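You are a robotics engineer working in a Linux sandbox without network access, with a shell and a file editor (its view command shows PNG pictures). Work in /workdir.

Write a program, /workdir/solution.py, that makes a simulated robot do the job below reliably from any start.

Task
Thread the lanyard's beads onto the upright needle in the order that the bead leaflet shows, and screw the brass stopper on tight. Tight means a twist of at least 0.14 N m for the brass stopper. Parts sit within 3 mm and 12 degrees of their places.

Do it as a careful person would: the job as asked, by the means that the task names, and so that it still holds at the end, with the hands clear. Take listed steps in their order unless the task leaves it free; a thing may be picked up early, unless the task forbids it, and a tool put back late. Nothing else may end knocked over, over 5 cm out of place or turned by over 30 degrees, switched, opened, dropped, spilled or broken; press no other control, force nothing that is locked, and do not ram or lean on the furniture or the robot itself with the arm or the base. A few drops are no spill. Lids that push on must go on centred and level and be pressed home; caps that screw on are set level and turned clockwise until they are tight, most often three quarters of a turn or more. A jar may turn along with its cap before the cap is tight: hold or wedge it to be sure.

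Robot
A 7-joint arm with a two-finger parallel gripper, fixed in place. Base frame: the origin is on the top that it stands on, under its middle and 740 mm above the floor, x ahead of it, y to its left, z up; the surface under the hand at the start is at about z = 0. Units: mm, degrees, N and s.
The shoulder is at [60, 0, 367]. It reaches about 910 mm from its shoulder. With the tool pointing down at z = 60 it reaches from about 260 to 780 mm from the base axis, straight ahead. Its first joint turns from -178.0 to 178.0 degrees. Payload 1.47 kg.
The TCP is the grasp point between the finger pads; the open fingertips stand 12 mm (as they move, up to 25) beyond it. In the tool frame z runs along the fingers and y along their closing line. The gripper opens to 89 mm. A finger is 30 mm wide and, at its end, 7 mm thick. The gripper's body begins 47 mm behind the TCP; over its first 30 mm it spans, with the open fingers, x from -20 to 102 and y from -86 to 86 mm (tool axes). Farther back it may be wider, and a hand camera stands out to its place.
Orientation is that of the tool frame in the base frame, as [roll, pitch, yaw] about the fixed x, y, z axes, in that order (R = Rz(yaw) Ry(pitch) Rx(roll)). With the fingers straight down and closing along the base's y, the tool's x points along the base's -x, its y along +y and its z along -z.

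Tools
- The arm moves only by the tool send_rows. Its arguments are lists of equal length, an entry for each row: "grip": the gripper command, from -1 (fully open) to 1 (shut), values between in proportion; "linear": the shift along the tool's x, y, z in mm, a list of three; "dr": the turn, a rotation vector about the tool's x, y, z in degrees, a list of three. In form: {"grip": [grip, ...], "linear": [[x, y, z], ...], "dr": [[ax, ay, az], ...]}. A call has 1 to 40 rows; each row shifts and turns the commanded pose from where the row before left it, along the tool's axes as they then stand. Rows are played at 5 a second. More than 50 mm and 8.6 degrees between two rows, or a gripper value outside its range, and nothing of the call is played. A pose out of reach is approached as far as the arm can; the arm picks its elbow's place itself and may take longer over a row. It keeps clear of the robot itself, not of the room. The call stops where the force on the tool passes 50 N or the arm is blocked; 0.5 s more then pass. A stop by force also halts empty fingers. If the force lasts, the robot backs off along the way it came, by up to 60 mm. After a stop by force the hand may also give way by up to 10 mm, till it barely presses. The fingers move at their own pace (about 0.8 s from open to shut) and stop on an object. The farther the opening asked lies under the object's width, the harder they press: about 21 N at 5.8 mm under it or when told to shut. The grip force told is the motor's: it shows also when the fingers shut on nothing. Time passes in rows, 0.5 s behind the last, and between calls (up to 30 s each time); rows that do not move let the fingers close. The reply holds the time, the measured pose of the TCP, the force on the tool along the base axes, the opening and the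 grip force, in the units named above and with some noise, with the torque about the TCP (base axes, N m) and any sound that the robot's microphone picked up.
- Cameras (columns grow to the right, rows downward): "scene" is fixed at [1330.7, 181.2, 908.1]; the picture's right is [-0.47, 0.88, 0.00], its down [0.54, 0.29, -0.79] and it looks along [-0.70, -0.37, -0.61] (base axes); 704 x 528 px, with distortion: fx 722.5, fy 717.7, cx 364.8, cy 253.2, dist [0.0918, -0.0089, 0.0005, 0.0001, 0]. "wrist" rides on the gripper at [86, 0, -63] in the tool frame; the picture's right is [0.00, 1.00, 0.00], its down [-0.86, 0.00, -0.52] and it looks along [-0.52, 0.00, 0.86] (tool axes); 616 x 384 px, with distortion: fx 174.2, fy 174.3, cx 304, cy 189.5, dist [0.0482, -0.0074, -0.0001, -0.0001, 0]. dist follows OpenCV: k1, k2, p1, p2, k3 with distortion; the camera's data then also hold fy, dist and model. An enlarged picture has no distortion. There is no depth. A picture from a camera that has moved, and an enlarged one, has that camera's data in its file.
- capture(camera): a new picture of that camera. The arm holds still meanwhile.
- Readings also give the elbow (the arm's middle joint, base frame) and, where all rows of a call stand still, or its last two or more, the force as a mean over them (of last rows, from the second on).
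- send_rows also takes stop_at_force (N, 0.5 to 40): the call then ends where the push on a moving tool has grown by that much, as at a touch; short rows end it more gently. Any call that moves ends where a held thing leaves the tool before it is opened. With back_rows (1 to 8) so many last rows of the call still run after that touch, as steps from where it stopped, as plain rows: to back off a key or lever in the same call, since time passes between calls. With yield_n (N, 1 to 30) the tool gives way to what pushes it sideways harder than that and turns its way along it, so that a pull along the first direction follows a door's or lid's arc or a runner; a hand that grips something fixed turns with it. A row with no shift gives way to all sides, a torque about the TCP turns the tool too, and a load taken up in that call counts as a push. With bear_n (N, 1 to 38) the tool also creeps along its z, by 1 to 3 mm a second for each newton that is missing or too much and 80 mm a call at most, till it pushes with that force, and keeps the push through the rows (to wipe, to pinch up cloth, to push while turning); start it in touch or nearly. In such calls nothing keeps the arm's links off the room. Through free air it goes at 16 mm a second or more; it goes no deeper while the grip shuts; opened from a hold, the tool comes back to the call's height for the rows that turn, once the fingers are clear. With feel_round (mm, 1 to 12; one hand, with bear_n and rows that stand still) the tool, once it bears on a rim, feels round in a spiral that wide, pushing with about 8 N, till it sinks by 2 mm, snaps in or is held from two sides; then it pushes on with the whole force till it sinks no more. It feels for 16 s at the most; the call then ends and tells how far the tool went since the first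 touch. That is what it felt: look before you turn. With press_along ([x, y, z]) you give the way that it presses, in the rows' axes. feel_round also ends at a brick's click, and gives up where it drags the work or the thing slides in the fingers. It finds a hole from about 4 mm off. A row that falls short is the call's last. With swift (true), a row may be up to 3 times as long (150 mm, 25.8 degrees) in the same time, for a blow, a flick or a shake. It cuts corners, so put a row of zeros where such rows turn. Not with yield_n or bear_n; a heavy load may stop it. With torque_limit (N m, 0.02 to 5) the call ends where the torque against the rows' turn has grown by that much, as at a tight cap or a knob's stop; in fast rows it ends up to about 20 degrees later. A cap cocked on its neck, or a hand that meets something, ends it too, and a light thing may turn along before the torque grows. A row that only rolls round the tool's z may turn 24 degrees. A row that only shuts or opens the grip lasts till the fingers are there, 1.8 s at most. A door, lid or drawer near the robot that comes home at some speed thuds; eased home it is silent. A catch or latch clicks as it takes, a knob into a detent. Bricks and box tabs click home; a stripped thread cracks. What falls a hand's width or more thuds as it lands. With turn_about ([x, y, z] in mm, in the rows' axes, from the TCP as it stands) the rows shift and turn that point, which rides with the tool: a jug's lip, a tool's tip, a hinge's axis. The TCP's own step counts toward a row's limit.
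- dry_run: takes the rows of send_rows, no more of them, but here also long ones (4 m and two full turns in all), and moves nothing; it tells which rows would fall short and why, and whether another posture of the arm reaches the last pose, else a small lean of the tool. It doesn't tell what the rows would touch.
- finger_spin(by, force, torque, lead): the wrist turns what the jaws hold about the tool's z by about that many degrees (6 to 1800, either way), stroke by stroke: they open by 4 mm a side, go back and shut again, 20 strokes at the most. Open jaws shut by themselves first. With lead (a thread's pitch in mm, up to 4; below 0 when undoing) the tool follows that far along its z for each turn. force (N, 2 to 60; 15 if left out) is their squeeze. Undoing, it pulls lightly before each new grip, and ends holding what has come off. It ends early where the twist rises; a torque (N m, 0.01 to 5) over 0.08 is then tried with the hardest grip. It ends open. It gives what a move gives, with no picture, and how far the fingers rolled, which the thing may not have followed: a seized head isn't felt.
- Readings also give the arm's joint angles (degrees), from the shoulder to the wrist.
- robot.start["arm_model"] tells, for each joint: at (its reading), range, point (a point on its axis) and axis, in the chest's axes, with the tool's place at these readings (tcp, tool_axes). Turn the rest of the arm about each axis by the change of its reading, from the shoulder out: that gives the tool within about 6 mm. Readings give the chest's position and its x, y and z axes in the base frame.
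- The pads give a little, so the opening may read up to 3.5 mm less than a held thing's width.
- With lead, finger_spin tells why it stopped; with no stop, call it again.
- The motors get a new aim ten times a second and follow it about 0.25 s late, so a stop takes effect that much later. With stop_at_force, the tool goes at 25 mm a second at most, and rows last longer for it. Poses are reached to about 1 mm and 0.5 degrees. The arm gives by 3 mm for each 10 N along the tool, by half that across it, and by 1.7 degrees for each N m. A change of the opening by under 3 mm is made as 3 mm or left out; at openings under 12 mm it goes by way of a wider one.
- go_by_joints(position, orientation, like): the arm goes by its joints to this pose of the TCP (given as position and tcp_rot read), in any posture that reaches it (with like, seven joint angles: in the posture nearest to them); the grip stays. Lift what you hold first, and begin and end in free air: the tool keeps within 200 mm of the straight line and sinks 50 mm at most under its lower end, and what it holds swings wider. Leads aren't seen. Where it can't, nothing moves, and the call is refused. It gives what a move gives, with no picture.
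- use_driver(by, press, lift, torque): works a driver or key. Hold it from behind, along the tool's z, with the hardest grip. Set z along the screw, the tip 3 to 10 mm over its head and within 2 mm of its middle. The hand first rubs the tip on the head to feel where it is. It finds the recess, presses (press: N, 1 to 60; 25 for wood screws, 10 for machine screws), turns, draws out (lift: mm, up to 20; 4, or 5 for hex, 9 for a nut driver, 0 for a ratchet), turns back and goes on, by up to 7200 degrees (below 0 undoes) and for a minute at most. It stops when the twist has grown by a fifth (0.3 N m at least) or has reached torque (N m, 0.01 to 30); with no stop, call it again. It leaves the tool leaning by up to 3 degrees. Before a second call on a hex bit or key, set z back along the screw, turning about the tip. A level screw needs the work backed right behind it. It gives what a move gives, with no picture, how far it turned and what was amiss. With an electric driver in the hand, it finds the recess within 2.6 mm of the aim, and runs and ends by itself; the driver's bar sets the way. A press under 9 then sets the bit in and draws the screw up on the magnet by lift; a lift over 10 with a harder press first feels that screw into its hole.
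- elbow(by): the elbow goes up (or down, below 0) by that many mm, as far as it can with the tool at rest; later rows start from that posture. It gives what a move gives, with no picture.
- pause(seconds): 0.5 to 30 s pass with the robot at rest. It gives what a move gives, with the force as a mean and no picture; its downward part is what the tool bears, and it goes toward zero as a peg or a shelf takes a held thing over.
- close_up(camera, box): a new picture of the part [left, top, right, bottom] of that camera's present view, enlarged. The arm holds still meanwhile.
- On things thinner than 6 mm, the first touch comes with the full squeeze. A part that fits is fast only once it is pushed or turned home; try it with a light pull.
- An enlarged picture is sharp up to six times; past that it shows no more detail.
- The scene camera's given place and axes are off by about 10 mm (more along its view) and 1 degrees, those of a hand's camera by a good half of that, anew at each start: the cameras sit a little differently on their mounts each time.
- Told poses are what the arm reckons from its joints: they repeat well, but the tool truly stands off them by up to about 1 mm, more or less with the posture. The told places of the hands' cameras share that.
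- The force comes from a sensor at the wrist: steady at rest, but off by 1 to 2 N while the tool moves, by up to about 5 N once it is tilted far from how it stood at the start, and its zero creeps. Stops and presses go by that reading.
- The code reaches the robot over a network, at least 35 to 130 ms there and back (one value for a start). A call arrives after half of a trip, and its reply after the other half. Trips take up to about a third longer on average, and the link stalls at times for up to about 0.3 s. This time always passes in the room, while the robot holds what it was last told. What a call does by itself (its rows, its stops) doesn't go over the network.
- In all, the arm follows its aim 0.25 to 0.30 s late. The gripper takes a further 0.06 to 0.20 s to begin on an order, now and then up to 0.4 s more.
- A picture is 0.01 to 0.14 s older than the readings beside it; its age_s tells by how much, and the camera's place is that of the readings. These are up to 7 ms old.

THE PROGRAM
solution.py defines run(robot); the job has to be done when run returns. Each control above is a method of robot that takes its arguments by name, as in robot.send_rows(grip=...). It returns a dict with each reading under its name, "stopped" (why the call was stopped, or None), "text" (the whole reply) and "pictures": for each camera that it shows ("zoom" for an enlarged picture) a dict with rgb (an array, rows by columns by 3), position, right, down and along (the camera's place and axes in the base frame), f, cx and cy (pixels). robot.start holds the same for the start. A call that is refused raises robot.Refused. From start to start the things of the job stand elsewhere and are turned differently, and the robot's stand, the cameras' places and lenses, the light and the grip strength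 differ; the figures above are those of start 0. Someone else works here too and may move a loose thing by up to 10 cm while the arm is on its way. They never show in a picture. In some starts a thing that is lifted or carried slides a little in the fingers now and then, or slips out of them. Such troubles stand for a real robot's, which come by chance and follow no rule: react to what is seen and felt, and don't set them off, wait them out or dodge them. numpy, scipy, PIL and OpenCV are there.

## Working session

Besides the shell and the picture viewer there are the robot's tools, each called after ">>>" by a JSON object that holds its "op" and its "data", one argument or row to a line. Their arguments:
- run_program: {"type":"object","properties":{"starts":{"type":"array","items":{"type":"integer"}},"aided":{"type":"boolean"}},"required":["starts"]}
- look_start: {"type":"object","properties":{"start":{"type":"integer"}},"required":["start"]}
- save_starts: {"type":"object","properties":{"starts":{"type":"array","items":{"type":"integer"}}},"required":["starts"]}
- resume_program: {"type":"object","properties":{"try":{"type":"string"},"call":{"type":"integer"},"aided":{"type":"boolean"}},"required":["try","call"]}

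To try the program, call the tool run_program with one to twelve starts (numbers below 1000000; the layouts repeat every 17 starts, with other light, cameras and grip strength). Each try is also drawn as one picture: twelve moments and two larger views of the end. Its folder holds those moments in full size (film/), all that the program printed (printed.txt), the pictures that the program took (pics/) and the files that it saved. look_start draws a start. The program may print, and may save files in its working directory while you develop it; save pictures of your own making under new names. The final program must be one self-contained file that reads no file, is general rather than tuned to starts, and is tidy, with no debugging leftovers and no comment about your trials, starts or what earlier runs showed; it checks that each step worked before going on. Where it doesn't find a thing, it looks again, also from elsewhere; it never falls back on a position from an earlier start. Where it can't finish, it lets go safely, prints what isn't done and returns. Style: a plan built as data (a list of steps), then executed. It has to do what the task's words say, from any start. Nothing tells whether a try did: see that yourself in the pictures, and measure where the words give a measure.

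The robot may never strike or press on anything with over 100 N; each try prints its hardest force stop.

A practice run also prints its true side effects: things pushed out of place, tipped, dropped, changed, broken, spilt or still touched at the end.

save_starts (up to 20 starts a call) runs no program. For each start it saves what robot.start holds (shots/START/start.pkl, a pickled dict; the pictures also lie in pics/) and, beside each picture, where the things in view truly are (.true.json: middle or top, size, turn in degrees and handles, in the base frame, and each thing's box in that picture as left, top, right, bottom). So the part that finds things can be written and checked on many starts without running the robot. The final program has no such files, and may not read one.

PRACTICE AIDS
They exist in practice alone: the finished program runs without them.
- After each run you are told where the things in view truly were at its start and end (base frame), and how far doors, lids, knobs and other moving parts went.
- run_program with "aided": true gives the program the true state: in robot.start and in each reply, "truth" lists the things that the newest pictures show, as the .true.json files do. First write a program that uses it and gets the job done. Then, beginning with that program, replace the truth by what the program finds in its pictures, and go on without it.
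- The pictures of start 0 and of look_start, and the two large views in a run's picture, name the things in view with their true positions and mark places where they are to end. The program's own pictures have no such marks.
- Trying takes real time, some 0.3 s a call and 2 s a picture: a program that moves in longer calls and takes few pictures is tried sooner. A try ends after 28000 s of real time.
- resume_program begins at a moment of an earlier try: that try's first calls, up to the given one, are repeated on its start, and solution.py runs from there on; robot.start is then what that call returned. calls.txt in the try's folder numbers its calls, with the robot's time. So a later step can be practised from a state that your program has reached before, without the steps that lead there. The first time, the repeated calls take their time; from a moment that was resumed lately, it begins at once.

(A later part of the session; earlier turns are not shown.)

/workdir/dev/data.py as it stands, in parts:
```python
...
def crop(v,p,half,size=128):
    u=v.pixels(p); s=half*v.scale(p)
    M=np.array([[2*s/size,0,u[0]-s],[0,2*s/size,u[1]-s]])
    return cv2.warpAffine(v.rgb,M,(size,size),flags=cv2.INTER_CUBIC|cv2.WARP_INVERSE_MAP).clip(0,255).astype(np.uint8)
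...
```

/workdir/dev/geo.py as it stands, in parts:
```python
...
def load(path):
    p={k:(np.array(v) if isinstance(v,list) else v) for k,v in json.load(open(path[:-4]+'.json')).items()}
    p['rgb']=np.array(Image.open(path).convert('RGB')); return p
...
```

>>> {"op": "run_program", "data": {
  "starts": [312,313,314,315,316,317,318,319,320,321,322,326],
  "aided": false
}}

```text
start 312: the program ran to its end; ended at 580 s after 260 calls; force stops 0; side effects: none; picture: runs/038_start312/film.png
truly, at the start (base frame, mm): disc bead middle [586.0, -349.0, 5.0], turned -74.0 degrees; round bead middle [630.0, -274.0, 9.0], turned 177.0 degrees; barrel bead middle [401.0, -278.0, 10.0], turned -123.0 degrees; hex bead middle [687.0, -274.0, 8.0], turned 50.0 degrees; round bead middle [755.0, -180.0, 9.0], turned 164.0 degrees; hex bead middle [583.0, -133.0, 8.0], turned 58.0 degrees; barrel bead middle [664.0, -78.0, 10.0], turned -159.0 degrees; round bead middle [667.0, -14.0, 9.0], turned 42.0 degrees; disc bead middle [733.0, -348.0, 5.0], turned 61.0 degrees; brass stopper middle [665.0, -180.0, 8.0], turned 23.0 degrees
truly, at the end (base frame, mm): disc bead middle [615.0, -225.0, 25.0], turned -164.0 degrees; round bead middle [615.0, -224.0, 39.0], turned -149.0 degrees; barrel bead middle [616.0, -225.0, 58.0], turned -118.0 degrees; hex bead middle [616.0, -226.0, 75.0], turned 57.0 degrees; round bead middle [615.0, -225.0, 91.0], turned 142.0 degrees; hex bead middle [615.0, -225.0, 108.0], turned 60.0 degrees; barrel bead middle [615.0, -225.0, 125.0], turned 177.0 degrees; round bead middle [615.0, -225.0, 144.0], turned 6.0 degrees; disc bead middle [615.0, -225.0, 157.0], turned 65.0 degrees; brass stopper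 middle [615.0, -225.0, 170.0], turned -51.0 degrees; bead leaflet middle [604.0, -491.0, 133.0], turned 178.0 degrees
find the needle, the leaflet and the loose parts
measure the needle's tip
read the leaflet and match the parts with it
thread the black disc bead
thread the orange round bead
thread the blue barrel bead
thread the yellow hex bead
thread the red round bead
thread the green hex bead
thread the orange barrel bead
thread the blue round bead
thread the black disc bead
set the brass stopper on the thread
screw the brass stopper tight
take the hand clear
The beads are threaded and the stopper is tight.

start 313: the program ran to its end; ended at 517 s after 234 calls; force stops 0; side effects: none; picture: runs/038_start313/film.png
truly, at the start (base frame, mm): disc bead middle [339.0, 633.0, 5.0], turned 158.0 degrees; round bead middle [341.0, 323.0, 9.0], turned 142.0 degrees; barrel bead middle [282.0, 362.0, 10.0], turned 118.0 degrees; hex bead middle [234.0, 389.0, 8.0], turned 58.0 degrees; round bead middle [391.0, 358.0, 9.0], turned -156.0 degrees; hex bead middle [324.0, 419.0, 8.0], turned -127.0 degrees; barrel bead middle [157.0, 555.0, 10.0], turned 161.0 degrees; round bead middle [290.0, 597.0, 9.0], turned -66.0 degrees; disc bead middle [164.0, 500.0, 5.0], turned 106.0 degrees; brass stopper middle [253.0, 211.0, 8.0], turned -3.0 degrees
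truly, at the end (base frame, mm): disc bead middle [275.0, 465.0, 157.0], turned 129.0 degrees; round bead middle [276.0, 465.0, 39.0], turned -164.0 degrees; hex bead middle [275.0, 464.0, 75.0], turned 97.0 degrees; round bead middle [275.0, 465.0, 91.0], turned -168.0 degrees; hex bead middle [275.0, 465.0, 108.0], turned -30.0 degrees; barrel bead middle [275.0, 464.0, 125.0], turned 113.0 degrees; round bead middle [275.0, 465.0, 144.0], turned -100.0 degrees; disc bead middle [275.0, 465.0, 25.0], turned 83.0 degrees; brass stopper middle [275.0, 465.0, 170.0], turned -160.0 degrees; bead leaflet middle [541.0, 467.0, 133.0], turned -87.0 degrees
find the needle, the leaflet and the loose parts
measure the needle's tip
read the leaflet and match the parts with it
thread the black disc bead
thread the orange round bead
  orange round bead: it has shifted in the fingers
thread the blue barrel bead
thread the yellow hex bead
thread the red round bead
thread the green hex bead
thread the orange barrel bead
thread the blue round bead
thread the black disc bead
set the brass stopper on the thread
screw the brass stopper tight
take the hand clear
The beads are threaded and the stopper is tight.

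start 314: the program ran to its end; ended at 565 s after 257 calls; force stops 0; side effects: none; picture: runs/038_start314/film.png
truly, at the start (base frame, mm): disc bead middle [390.0, -127.0, 5.0], turned -43.0 degrees; round bead middle [422.0, -71.0, 9.0], turned -137.0 degrees; barrel bead middle [768.0, -228.0, 10.0], turned 70.0 degrees; hex bead middle [689.0, -22.0, 8.0], turned 157.0 degrees; round bead middle [592.0, -304.0, 9.0], turned -93.0 degrees; hex bead middle [634.0, -110.0, 8.0], turned -134.0 degrees; barrel bead middle [333.0, -281.0, 10.0], turned 73.0 degrees; round bead middle [518.0, -320.0, 9.0], turned -138.0 degrees; disc bead middle [434.0, -222.0, 5.0], turned 122.0 degrees; brass stopper middle [605.0, -183.0, 8.0], turned -108.0 degrees; blue cord plug middle [200.0, -99.0, 7.0], turned -180.0 degrees
truly, at the end (base frame, mm): disc bead middle [565.0, -226.0, 25.0], turned -121.0 degrees; round bead middle [566.0, -225.0, 39.0], turned -165.0 degrees; hex bead middle [566.0, -225.0, 75.0], turned 120.0 degrees; round bead middle [566.0, -225.0, 91.0], turned -110.0 degrees; hex bead middle [565.0, -225.0, 108.0], turned 180.0 degrees; barrel bead middle [564.0, -226.0, 125.0], turned 68.0 degrees; round bead middle [565.0, -225.0, 144.0], turned -156.0 degrees; disc bead middle [565.0, -225.0, 157.0], turned 116.0 degrees; brass stopper middle [565.0, -225.0, 170.0], turned 4.0 degrees; bead leaflet middle [546.0, -468.0, 133.0], turned -179.0 degrees
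find the needle, the leaflet and the loose parts
measure the needle's tip
read the leaflet and match the parts with it
thread the black disc bead
  black disc bead: the fingers did not close on it
thread the orange round bead
thread the blue barrel bead
thread the yellow hex bead
thread the red round bead
thread the green hex bead
thread the orange barrel bead
thread the blue round bead
thread the black disc bead
set the brass stopper on the thread
screw the brass stopper tight
take the hand clear
The beads are threaded and the stopper is tight.

start 315: the program ran to its end; ended at 538 s after 240 calls; force stops 0; side effects: none; picture: runs/038_start315/film.png
truly, at the start (base frame, mm): disc bead middle [692.0, -346.0, 5.0], turned -1.0 degrees; round bead middle [571.0, -161.0, 9.0], turned 122.0 degrees; barrel bead middle [549.0, -274.0, 10.0], turned -103.0 degrees; hex bead middle [479.0, -312.0, 8.0], turned -102.0 degrees; round bead middle [456.0, -185.0, 9.0], turned 7.0 degrees; hex bead middle [430.0, -228.0, 8.0], turned -91.0 degrees; barrel bead middle [497.0, -147.0, 10.0], turned -143.0 degrees; round bead middle [561.0, -348.0, 9.0], turned -145.0 degrees; disc bead middle [554.0, -66.0, 5.0], turned -109.0 degrees; brass stopper middle [338.0, -208.0, 8.0], turned 165.0 degrees; bead leaflet middle [565.0, -489.0, 133.0], turned 180.0 degrees; blue cord plug middle [200.0, -351.0, 7.0], turned 180.0 degrees; blue strand middle [205.0, -225.0, 4.0]; orange cord plug middle [143.0, -351.0, 7.0], turned 180.0 degrees; orange strand middle [148.0, -225.0, 4.0]
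truly, at the end (base frame, mm): disc bead middle [565.0, -225.0, 157.0], turned 8.0 degrees; round bead middle [565.0, -225.0, 39.0], turned 168.0 degrees; barrel bead middle [565.0, -224.0, 58.0], turned -33.0 degrees; hex bead middle [566.0, -225.0, 75.0], turned -130.0 degrees; round bead middle [565.0, -225.0, 91.0], turned -34.0 degrees; hex bead middle [565.0, -225.0, 108.0], turned -63.0 degrees; barrel bead middle [566.0, -224.0, 125.0], turned -146.0 degrees; round bead middle [565.0, -225.0, 144.0], turned 137.0 degrees; disc bead middle [565.0, -225.0, 25.0], turned -123.0 degrees; brass stopper middle [565.0, -225.0, 170.0], turned 34.0 degrees; bead leaflet middle [565.0, -489.0, 133.0], turned 180.0 degrees
find the needle, the leaflet and the loose parts
measure the needle's tip
read the leaflet and match the parts with it
thread the black disc bead
thread the orange round bead
thread the blue barrel bead
thread the yellow hex bead
thread the red round bead
thread the green hex bead
thread the orange barrel bead
thread the blue round bead
thread the black disc bead
set the brass stopper on the thread
screw the brass stopper tight
take the hand clear
The beads are threaded and the stopper is tight.

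start 316: the program ran to its end; ended at 511 s after 240 calls; force stops 0; side effects: none; picture: runs/038_start316/film.png
truly, at the start (base frame, mm): disc bead middle [580.0, -314.0, 5.0], turned 68.0 degrees; round bead middle [457.0, -377.0, 9.0], turned -167.0 degrees; barrel bead middle [313.0, -357.0, 10.0], turned -166.0 degrees; hex bead middle [374.0, -300.0, 8.0], turned 28.0 degrees; round bead middle [702.0, -348.0, 9.0], turned -162.0 degrees; hex bead middle [556.0, -179.0, 8.0], turned -44.0 degrees; barrel bead middle [330.0, -175.0, 10.0], turned -78.0 degrees; round bead middle [370.0, -95.0, 9.0], turned 157.0 degrees; disc bead middle [647.0, -224.0, 5.0], turned -70.0 degrees; brass stopper middle [673.0, -147.0, 8.0], turned 85.0 degrees; blue cord plug middle [150.0, -401.0, 7.0], turned 180.0 degrees; blue strand middle [155.0, -275.0, 4.0]; orange strand middle [98.0, -275.0, 4.0]; orange cord plug middle [93.0, -401.0, 7.0], turned 180.0 degrees; blue cord plug middle [150.0, -149.0, 7.0], turned -180.0 degrees; orange cord plug middle [93.0, -149.0, 7.0], turned -180.0 degrees
truly, at the end (base frame, mm): disc bead middle [515.0, -275.0, 25.0], turned 56.0 degrees; round bead middle [515.0, -274.0, 39.0], turned -168.0 degrees; hex bead middle [515.0, -275.0, 75.0], turned 47.0 degrees; round bead middle [515.0, -275.0, 91.0], turned -178.0 degrees; hex bead middle [514.0, -274.0, 108.0], turned -59.0 degrees; barrel bead middle [515.0, -275.0, 125.0], turned -92.0 degrees; round bead middle [514.0, -275.0, 144.0], turned 167.0 degrees; disc bead middle [515.0, -275.0, 157.0], turned -98.0 degrees; brass stopper middle [515.0, -275.0, 170.0], turned -74.0 degrees; bead leaflet middle [541.0, -543.0, 133.0], turned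 180.0 degrees
find the needle, the leaflet and the loose parts
measure the needle's tip
read the leaflet and match the parts with it
thread the black disc bead
thread the orange round bead
thread the blue barrel bead
thread the yellow hex bead
thread the red round bead
thread the green hex bead
thread the orange barrel bead
thread the blue round bead
  blue round bead: it is no longer there
thread the black disc bead
set the brass stopper on the thread
screw the brass stopper tight
take the hand clear
The beads are threaded and the stopper is tight.

start 317: the program ran to its end; ended at 516 s after 221 calls; force stops 0; side effects: none; picture: runs/038_start317/film.png
truly, at the start (base frame, mm): disc bead middle [366.0, 266.0, 5.0], turned -113.0 degrees; round bead middle [343.0, 160.0, 9.0], turned 130.0 degrees; barrel bead middle [668.0, 134.0, 10.0], turned -151.0 degrees; hex bead middle [297.0, 146.0, 8.0], turned -33.0 degrees; round bead middle [676.0, 241.0, 9.0], turned 137.0 degrees; hex bead middle [257.0, 102.0, 8.0], turned -153.0 degrees; barrel bead middle [484.0, 424.0, 10.0], turned 20.0 degrees; round bead middle [389.0, 138.0, 9.0], turned 115.0 degrees; disc bead middle [465.0, 232.0, 5.0], turned -77.0 degrees; brass stopper middle [479.0, 4.0, 8.0], turned 119.0 degrees
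truly, at the end (base frame, mm): disc bead middle [523.0, 135.0, 157.0], turned -136.0 degrees; round bead middle [524.0, 134.0, 39.0], turned 122.0 degrees; barrel bead middle [524.0, 135.0, 58.0], turned 61.0 degrees; hex bead middle [523.0, 135.0, 75.0], turned -79.0 degrees; round bead middle [523.0, 134.0, 91.0], turned 136.0 degrees; hex bead middle [524.0, 135.0, 108.0], turned 161.0 degrees; barrel bead middle [524.0, 135.0, 125.0], turned -2.0 degrees; round bead middle [524.0, 135.0, 144.0], turned 109.0 degrees; disc bead middle [523.0, 135.0, 25.0], turned -69.0 degrees; brass stopper middle [523.0, 134.0, 170.0], turned -14.0 degrees; bead leaflet middle [663.0, -71.0, 133.0], turned -135.0 degrees
find the needle, the leaflet and the loose parts
measure the needle's tip
read the leaflet and match the parts with it
thread the black disc bead
thread the orange round bead
thread the blue barrel bead
  blue barrel bead: it is no longer there
thread the yellow hex bead
thread the red round bead
thread the green hex bead
thread the orange barrel bead
thread the blue round bead
thread the black disc bead
set the brass stopper on the thread
screw the brass stopper tight
take the hand clear
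The beads are threaded and the stopper is tight.

start 318: the program ran to its end; ended at 659 s after 311 calls; force stops 0; side effects: none; picture: runs/038_start318/film.png
truly, at the start (base frame, mm): disc bead middle [300.0, -273.0, 5.0], turned -81.0 degrees; round bead middle [405.0, -167.0, 9.0], turned -125.0 degrees; barrel bead middle [492.0, -236.0, 10.0], turned -60.0 degrees; hex bead middle [580.0, -450.0, 8.0], turned 141.0 degrees; round bead middle [674.0, -346.0, 9.0], turned 141.0 degrees; hex bead middle [450.0, -372.0, 8.0], turned 92.0 degrees; barrel bead middle [372.0, -280.0, 10.0], turned -141.0 degrees; round bead middle [241.0, -358.0, 9.0], turned -64.0 degrees; disc bead middle [558.0, -314.0, 5.0], turned -167.0 degrees; brass stopper middle [168.0, -261.0, 8.0], turned -53.0 degrees
truly, at the end (base frame, mm): disc bead middle [415.0, -325.0, 25.0], turned -77.0 degrees; round bead middle [415.0, -326.0, 39.0], turned -149.0 degrees; barrel bead middle [415.0, -325.0, 58.0], turned -145.0 degrees; hex bead middle [415.0, -326.0, 75.0], turned -176.0 degrees; round bead middle [415.0, -325.0, 91.0], turned 121.0 degrees; hex bead middle [416.0, -325.0, 108.0], turned 122.0 degrees; barrel bead middle [415.0, -325.0, 125.0], turned -100.0 degrees; round bead middle [416.0, -324.0, 144.0], turned -41.0 degrees; disc bead middle [415.0, -325.0, 157.0], turned -178.0 degrees; brass stopper middle [415.0, -325.0, 170.0], turned -164.0 degrees; bead leaflet middle [324.0, -552.0, 133.0], turned 171.0 degrees
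find the needle, the leaflet and the loose parts
measure the needle's tip
read the leaflet and match the parts with it
thread the black disc bead
thread the orange round bead
thread the blue barrel bead
  blue barrel bead: it slipped out of the fingers
  blue barrel bead: it is not on the needle
  blue barrel bead: it slipped out of the fingers
  blue barrel bead: it is not on the needle
thread the yellow hex bead
thread the red round bead
thread the green hex bead
thread the orange barrel bead
thread the blue round bead
thread the black disc bead
set the brass stopper on the thread
screw the brass stopper tight
take the hand clear
The beads are threaded and the stopper is tight.

start 319: the program ran to its end; ended at 572 s after 263 calls; force stops 0; side effects: none; picture: runs/038_start319/film.png
truly, at the start (base frame, mm): disc bead middle [97.0, 332.0, 5.0], turned -112.0 degrees; round bead middle [404.0, 206.0, 9.0], turned 171.0 degrees; barrel bead middle [323.0, 317.0, 10.0], turned -99.0 degrees; hex bead middle [268.0, 386.0, 8.0], turned 87.0 degrees; round bead middle [377.0, 673.0, 9.0], turned 146.0 degrees; hex bead middle [222.0, 344.0, 8.0], turned -21.0 degrees; barrel bead middle [330.0, 662.0, 10.0], turned 119.0 degrees; round bead middle [411.0, 306.0, 9.0], turned 118.0 degrees; disc bead middle [322.0, 599.0, 5.0], turned -22.0 degrees; brass stopper middle [367.0, 438.0, 8.0], turned -31.0 degrees; bead leaflet middle [589.0, 408.0, 133.0], turned -92.0 degrees
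truly, at the end (base frame, mm): disc bead middle [325.0, 416.0, 157.0], turned -118.0 degrees; round bead middle [325.0, 415.0, 39.0], turned -146.0 degrees; hex bead middle [325.0, 415.0, 75.0], turned 147.0 degrees; round bead middle [325.0, 415.0, 91.0], turned 147.0 degrees; hex bead middle [324.0, 415.0, 108.0], turned -31.0 degrees; barrel bead middle [325.0, 415.0, 125.0], turned 129.0 degrees; round bead middle [325.0, 416.0, 144.0], turned 152.0 degrees; disc bead middle [325.0, 415.0, 25.0], turned -15.0 degrees; brass stopper middle [325.0, 415.0, 170.0], turned -121.0 degrees; bead leaflet middle [589.0, 408.0, 133.0], turned -92.0 degrees
find the needle, the leaflet and the loose parts
measure the needle's tip
read the leaflet and match the parts with it
thread the black disc bead
thread the orange round bead
thread the blue barrel bead
thread the yellow hex bead
thread the red round bead
thread the green hex bead
thread the orange barrel bead
thread the blue round bead
thread the black disc bead
set the brass stopper on the thread
screw the brass stopper tight
take the hand clear
The beads are threaded and the stopper is tight.

start 320: the program ran to its end; ended at 702 s after 358 calls; force stops 0; side effects: none; picture: runs/038_start320/film.png
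truly, at the start (base frame, mm): disc bead middle [556.0, -317.0, 5.0], turned -49.0 degrees; round bead middle [444.0, -174.0, 9.0], turned 66.0 degrees; barrel bead middle [618.0, -319.0, 10.0], turned 115.0 degrees; hex bead middle [489.0, -317.0, 8.0], turned 167.0 degrees; round bead middle [741.0, -297.0, 9.0], turned 54.0 degrees; hex bead middle [654.0, -108.0, 8.0], turned 78.0 degrees; barrel bead middle [689.0, -293.0, 10.0], turned -43.0 degrees; round bead middle [462.0, -258.0, 9.0], turned -133.0 degrees; disc bead middle [601.0, -217.0, 5.0], turned -131.0 degrees; brass stopper middle [345.0, -115.0, 8.0], turned 0.0 degrees
truly, at the end (base frame, mm): disc bead middle [565.0, -275.0, 157.0], turned 118.0 degrees; round bead middle [565.0, -275.0, 39.0], turned -10.0 degrees; hex bead middle [565.0, -275.0, 75.0], turned -123.0 degrees; round bead middle [565.0, -275.0, 91.0], turned 57.0 degrees; hex bead middle [566.0, -275.0, 108.0], turned 62.0 degrees; barrel bead middle [566.0, -275.0, 125.0], turned -43.0 degrees; round bead middle [565.0, -275.0, 144.0], turned -129.0 degrees; disc bead middle [565.0, -275.0, 25.0], turned 129.0 degrees; brass stopper middle [565.0, -275.0, 170.0], turned -150.0 degrees; bead leaflet middle [566.0, -537.0, 133.0], turned -178.0 degrees
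find the needle, the leaflet and the loose parts
measure the needle's tip
read the leaflet and match the parts with it
thread the black disc bead
  black disc bead: it slipped out of the fingers
  black disc bead: it slipped out of the fingers
  black disc bead: it slipped out of the fingers
thread the orange round bead
  orange round bead: it is no longer there
thread the blue barrel bead
thread the yellow hex bead
thread the red round bead
thread the green hex bead
thread the orange barrel bead
thread the blue round bead
  blue round bead: it has shifted in the fingers
thread the black disc bead
set the brass stopper on the thread
screw the brass stopper tight
take the hand clear
The beads are threaded and the stopper is tight.

start 321: the program ran to its end; ended at 468 s after 211 calls; force stops 0; side effects: none; picture: runs/038_start321/film.png
truly, at the start (base frame, mm): disc bead middle [463.0, 63.0, 5.0], turned -11.0 degrees; round bead middle [606.0, 201.0, 9.0], turned 144.0 degrees; barrel bead middle [680.0, 297.0, 10.0], turned 66.0 degrees; hex bead middle [397.0, 89.0, 8.0], turned 128.0 degrees; round bead middle [415.0, 365.0, 9.0], turned -72.0 degrees; hex bead middle [377.0, 255.0, 8.0], turned -125.0 degrees; barrel bead middle [683.0, 225.0, 10.0], turned 33.0 degrees; round bead middle [682.0, 106.0, 9.0], turned -77.0 degrees; disc bead middle [481.0, 280.0, 5.0], turned 95.0 degrees; brass stopper middle [639.0, 151.0, 8.0], turned 39.0 degrees
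truly, at the end (base frame, mm): disc bead middle [524.0, 135.0, 25.0], turned -20.0 degrees; round bead middle [524.0, 135.0, 39.0], turned 145.0 degrees; barrel bead middle [523.0, 134.0, 58.0], turned 53.0 degrees; hex bead middle [523.0, 134.0, 75.0], turned 99.0 degrees; round bead middle [524.0, 135.0, 91.0], turned -98.0 degrees; hex bead middle [524.0, 135.0, 108.0], turned -136.0 degrees; barrel bead middle [523.0, 135.0, 125.0], turned 42.0 degrees; round bead middle [523.0, 134.0, 144.0], turned -160.0 degrees; disc bead middle [523.0, 134.0, 157.0], turned 86.0 degrees; brass stopper middle [523.0, 134.0, 170.0], turned -88.0 degrees; bead leaflet middle [710.0, -52.0, 133.0], turned -135.0 degrees
find the needle, the leaflet and the loose parts
measure the needle's tip
read the leaflet and match the parts with it
thread the black disc bead
thread the orange round bead
thread the blue barrel bead
thread the yellow hex bead
thread the red round bead
thread the green hex bead
thread the orange barrel bead
thread the blue round bead
thread the black disc bead
set the brass stopper on the thread
screw the brass stopper tight
take the hand clear
The beads are threaded and the stopper is tight.

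start 322: the program ran to its end; ended at 490 s after 223 calls; force stops 0; side effects: none; picture: runs/038_start322/film.png
truly, at the start (base frame, mm): disc bead middle [645.0, -324.0, 5.0], turned -105.0 degrees; round bead middle [478.0, -328.0, 9.0], turned -135.0 degrees; barrel bead middle [443.0, -391.0, 10.0], turned -138.0 degrees; hex bead middle [510.0, -216.0, 8.0], turned -134.0 degrees; round bead middle [526.0, -404.0, 9.0], turned -63.0 degrees; hex bead middle [70.0, -300.0, 8.0], turned -8.0 degrees; barrel bead middle [360.0, -209.0, 10.0], turned 160.0 degrees; round bead middle [251.0, -286.0, 9.0], turned -80.0 degrees; disc bead middle [548.0, -310.0, 5.0], turned 78.0 degrees; brass stopper middle [165.0, -205.0, 8.0], turned 158.0 degrees; bead leaflet middle [368.0, -543.0, 133.0], turned 179.0 degrees
truly, at the end (base frame, mm): disc bead middle [365.0, -275.0, 157.0], turned -137.0 degrees; round bead middle [364.0, -275.0, 39.0], turned -174.0 degrees; hex bead middle [364.0, -275.0, 75.0], turned -109.0 degrees; round bead middle [365.0, -275.0, 91.0], turned -169.0 degrees; hex bead middle [365.0, -275.0, 108.0], turned 64.0 degrees; barrel bead middle [366.0, -275.0, 125.0], turned 156.0 degrees; round bead middle [366.0, -275.0, 144.0], turned -81.0 degrees; disc bead middle [364.0, -275.0, 25.0], turned 51.0 degrees; brass stopper middle [365.0, -275.0, 170.0], turned 45.0 degrees; bead leaflet middle [368.0, -543.0, 133.0], turned 179.0 degrees
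find the needle, the leaflet and the loose parts
measure the needle's tip
read the leaflet and match the parts with it
thread the black disc bead
thread the orange round bead
thread the blue barrel bead
thread the yellow hex bead
thread the red round bead
thread the green hex bead
thread the orange barrel bead
thread the blue round bead
thread the black disc bead
set the brass stopper on the thread
screw the brass stopper tight
take the hand clear
The beads are threaded and the stopper is tight.

start 326: the program ran to its end; ended at 595 s after 282 calls; force stops 0; side effects: none; picture: runs/038_start326/film.png
truly, at the start (base frame, mm): disc bead middle [660.0, -429.0, 5.0], turned -107.0 degrees; round bead middle [359.0, -195.0, 9.0], turned -29.0 degrees; barrel bead middle [571.0, -202.0, 10.0], turned -118.0 degrees; hex bead middle [764.0, -307.0, 8.0], turned -143.0 degrees; round bead middle [426.0, -421.0, 9.0], turned 52.0 degrees; hex bead middle [549.0, -370.0, 8.0], turned 94.0 degrees; barrel bead middle [500.0, -226.0, 10.0], turned 89.0 degrees; round bead middle [536.0, -460.0, 9.0], turned -57.0 degrees; disc bead middle [666.0, -118.0, 5.0], turned -34.0 degrees; brass stopper middle [811.0, -356.0, 8.0], turned 9.0 degrees
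truly, at the end (base frame, mm): disc bead middle [565.0, -325.0, 25.0], turned -116.0 degrees; round bead middle [565.0, -325.0, 39.0], turned -13.0 degrees; barrel bead middle [565.0, -325.0, 58.0], turned -153.0 degrees; hex bead middle [565.0, -325.0, 75.0], turned -118.0 degrees; round bead middle [565.0, -325.0, 91.0], turned 75.0 degrees; hex bead middle [565.0, -325.0, 108.0], turned 180.0 degrees; barrel bead middle [564.0, -325.0, 125.0], turned 87.0 degrees; round bead middle [564.0, -325.0, 144.0], turned -157.0 degrees; disc bead middle [565.0, -326.0, 157.0], turned -55.0 degrees; brass stopper middle [565.0, -325.0, 170.0], turned -119.0 degrees; bead leaflet middle [572.0, -593.0, 133.0], turned -178.0 degrees
find the needle, the leaflet and the loose parts
measure the needle's tip
read the leaflet and match the parts with it
thread the black disc bead
thread the orange round bead
thread the blue barrel bead
thread the yellow hex bead
thread the red round bead
thread the green hex bead
thread the orange barrel bead
thread the blue round bead
thread the black disc bead
set the brass stopper on the thread
screw the brass stopper tight
take the hand clear
The beads are threaded and the stopper is tight.
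```

```bash
cd /workdir; ls runs/038_start313/film | tail -4; python3 - <<'E'
import glob,json,re,numpy as np
from PIL import Image, ImageDraw
S=[312,313,314,315,316,317,318,319,320,321,322,326]
o=Image.new('RGB',(6*260,2*330),'white')
for i,s in enumerate(S):
    fs=sorted(glob.glob(f'runs/038_start{s}/film/*.png'))
    print(s,[f.split('/')[-1] for f in fs[-3:]],Image.open(fs[-1]).size) if i==0 else 0
print(Image.open('runs/038_start313/film.png').size)
E
cmp solution.py runs/038_start313/solution.py && echo same
```

```text
08_231s.png
09_288s.png
10_341s.png
11_517s.png
312 ['09_323s.png', '10_402s.png', '11_580s.png'] (640, 400)
(1280, 1000)
same
```

View /workdir/runs/038_start320/film.png

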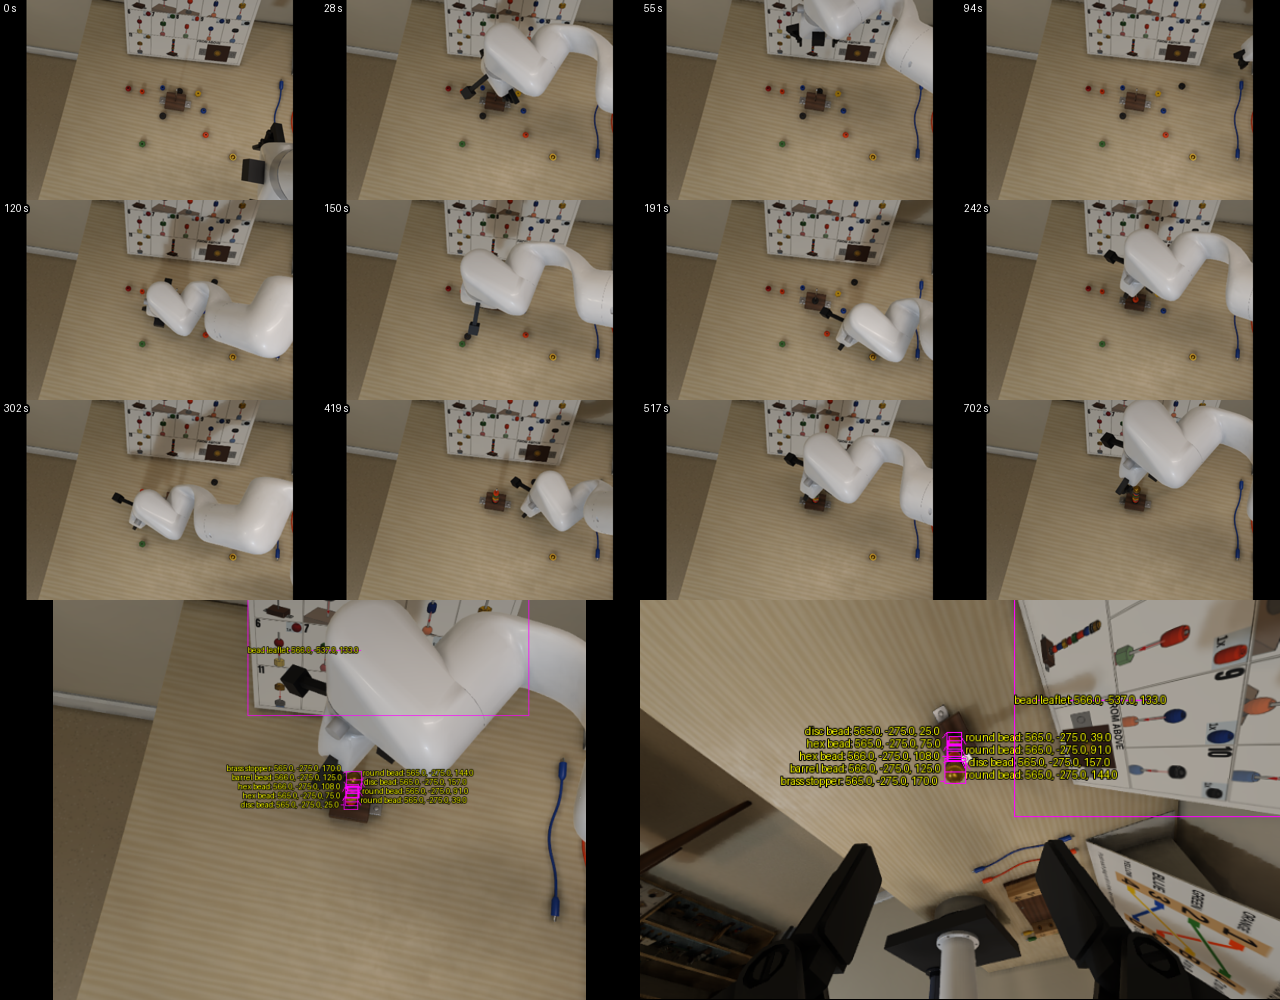

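```bash
cd /workdir; python3 - <<'E'
import glob,json,numpy as np
from PIL import Image, ImageDraw
N={313:(275,465),314:(565,-225),316:(515,-275),319:(325,415),320:(565,-275),322:(365,-275)}
o=Image.new('RGB',(6*240,2*240),'white')
for i,(s,n) in enumerate(N.items()):
    for row,z in enumerate((58,166)):
        best=None
        for f in sorted(glob.glob(f'runs/038_start{s}/pics/*zoom*.json')):
            if 'true' in f: continue
            d=json.load(open(f)); im=Image.open(f[:-5]+'.png'); p=np.array([*n,z])-d['position']
            depth=p@np.array(d['along'])
            if depth<=0: continue
            u=d['cx']+d['f']*(p@np.array(d['right']))/depth; v=d['cy']+d['f']*(p@np.array(d['down']))/depth
            if np.hypot(u-im.size[0]/2,v-im.size[1]/2)*depth/d['f']<(5 if row==0 else 14): best=(f,u,v)
        if best:
            f,u,v=best; im=Image.open(f[:-5]+'.png').convert('RGB').crop((int(u)-170,int(v)-170,int(u)+170,int(v)+170)).resize((240,240))
            ImageDraw.Draw(im).text((3,3),f'{s} '+f.split('/')[-1][:3],fill='yellow'); o.paste(im,(i*240,row*240))
o.save('view/final_check.png')
E
```

```text
(no output)
```

View /workdir/view/final_check.png

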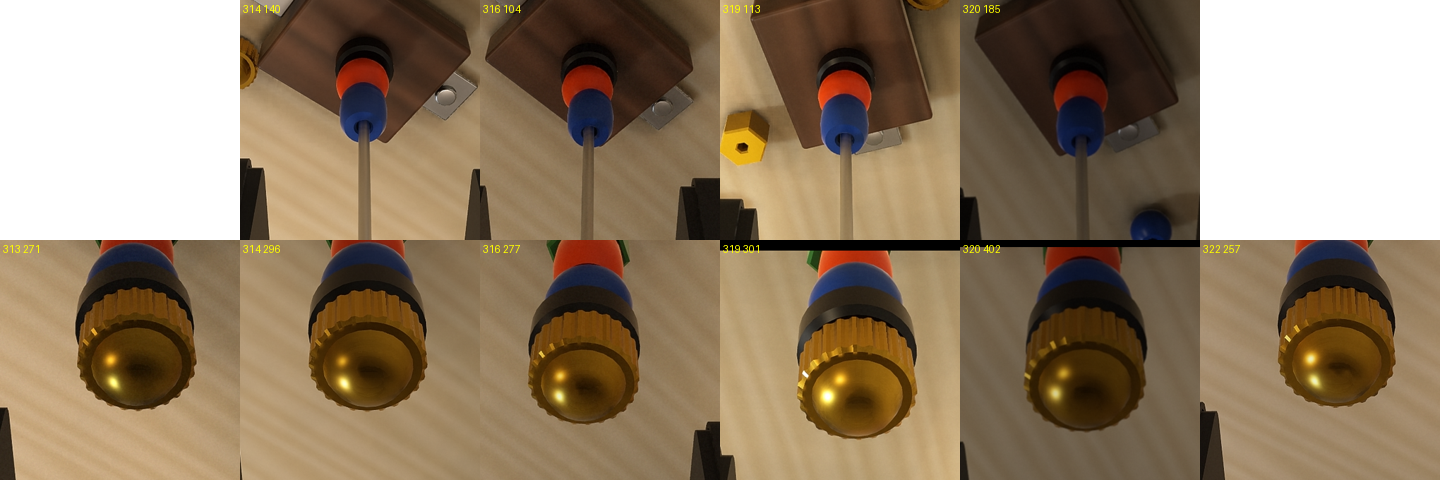

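```bash
cd /workdir; python3 - <<'E'
import glob,json,numpy as np
from PIL import Image, ImageDraw
N={313:(275,465),322:(365,-275)}
o=Image.new('RGB',(3*240,2*240),'white')
for row,(s,n) in enumerate(N.items()):
    c=[]
    for f in sorted(glob.glob(f'runs/038_start{s}/pics/*zoom*.json')):
        if 'true' in f: continue
        d=json.load(open(f)); W,H=Image.open(f[:-5]+'.png').size; p=np.array([*n,58])-d['position']; depth=p@np.array(d['along'])
        if depth<=0: continue
        u=d['cx']+d['f']*(p@np.array(d['right']))/depth; v=d['cy']+d['f']*(p@np.array(d['down']))/depth
        c.append((np.hypot(u-W/2,v-H/2)*depth/d['f'],f,u,v))
    for i,(_,f,u,v) in enumerate(sorted(sorted(c)[:3],key=lambda e:e[1])):
        im=Image.open(f[:-5]+'.png').convert('RGB').crop((int(u)-170,int(v)-170,int(u)+170,int(v)+170)).resize((240,240))
        ImageDraw.Draw(im).text((3,3),f'{s} '+f.split('/')[-1][:3],fill='yellow'); o.paste(im,(i*240,row*240))
o.save('view/final_check2.png')
E
cmp solution.py dev/final_v2.py && python3 -c "import ast;ast.parse(open('/workdir/solution.py').read());print('ok')"
```

```text
ok
```

View /workdir/view/final_check2.png

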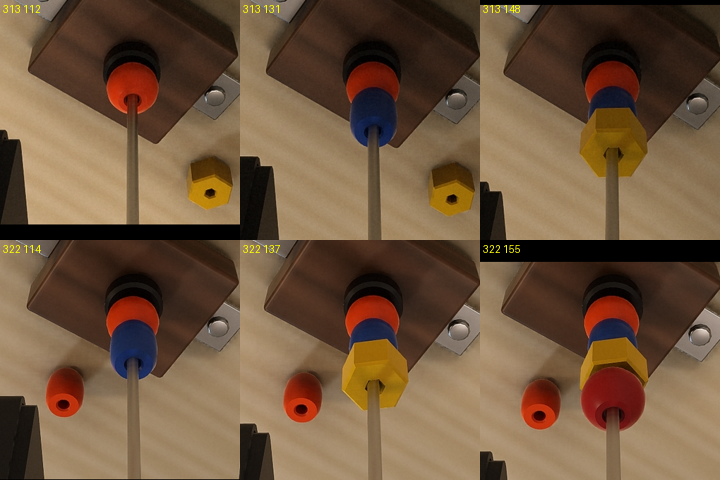

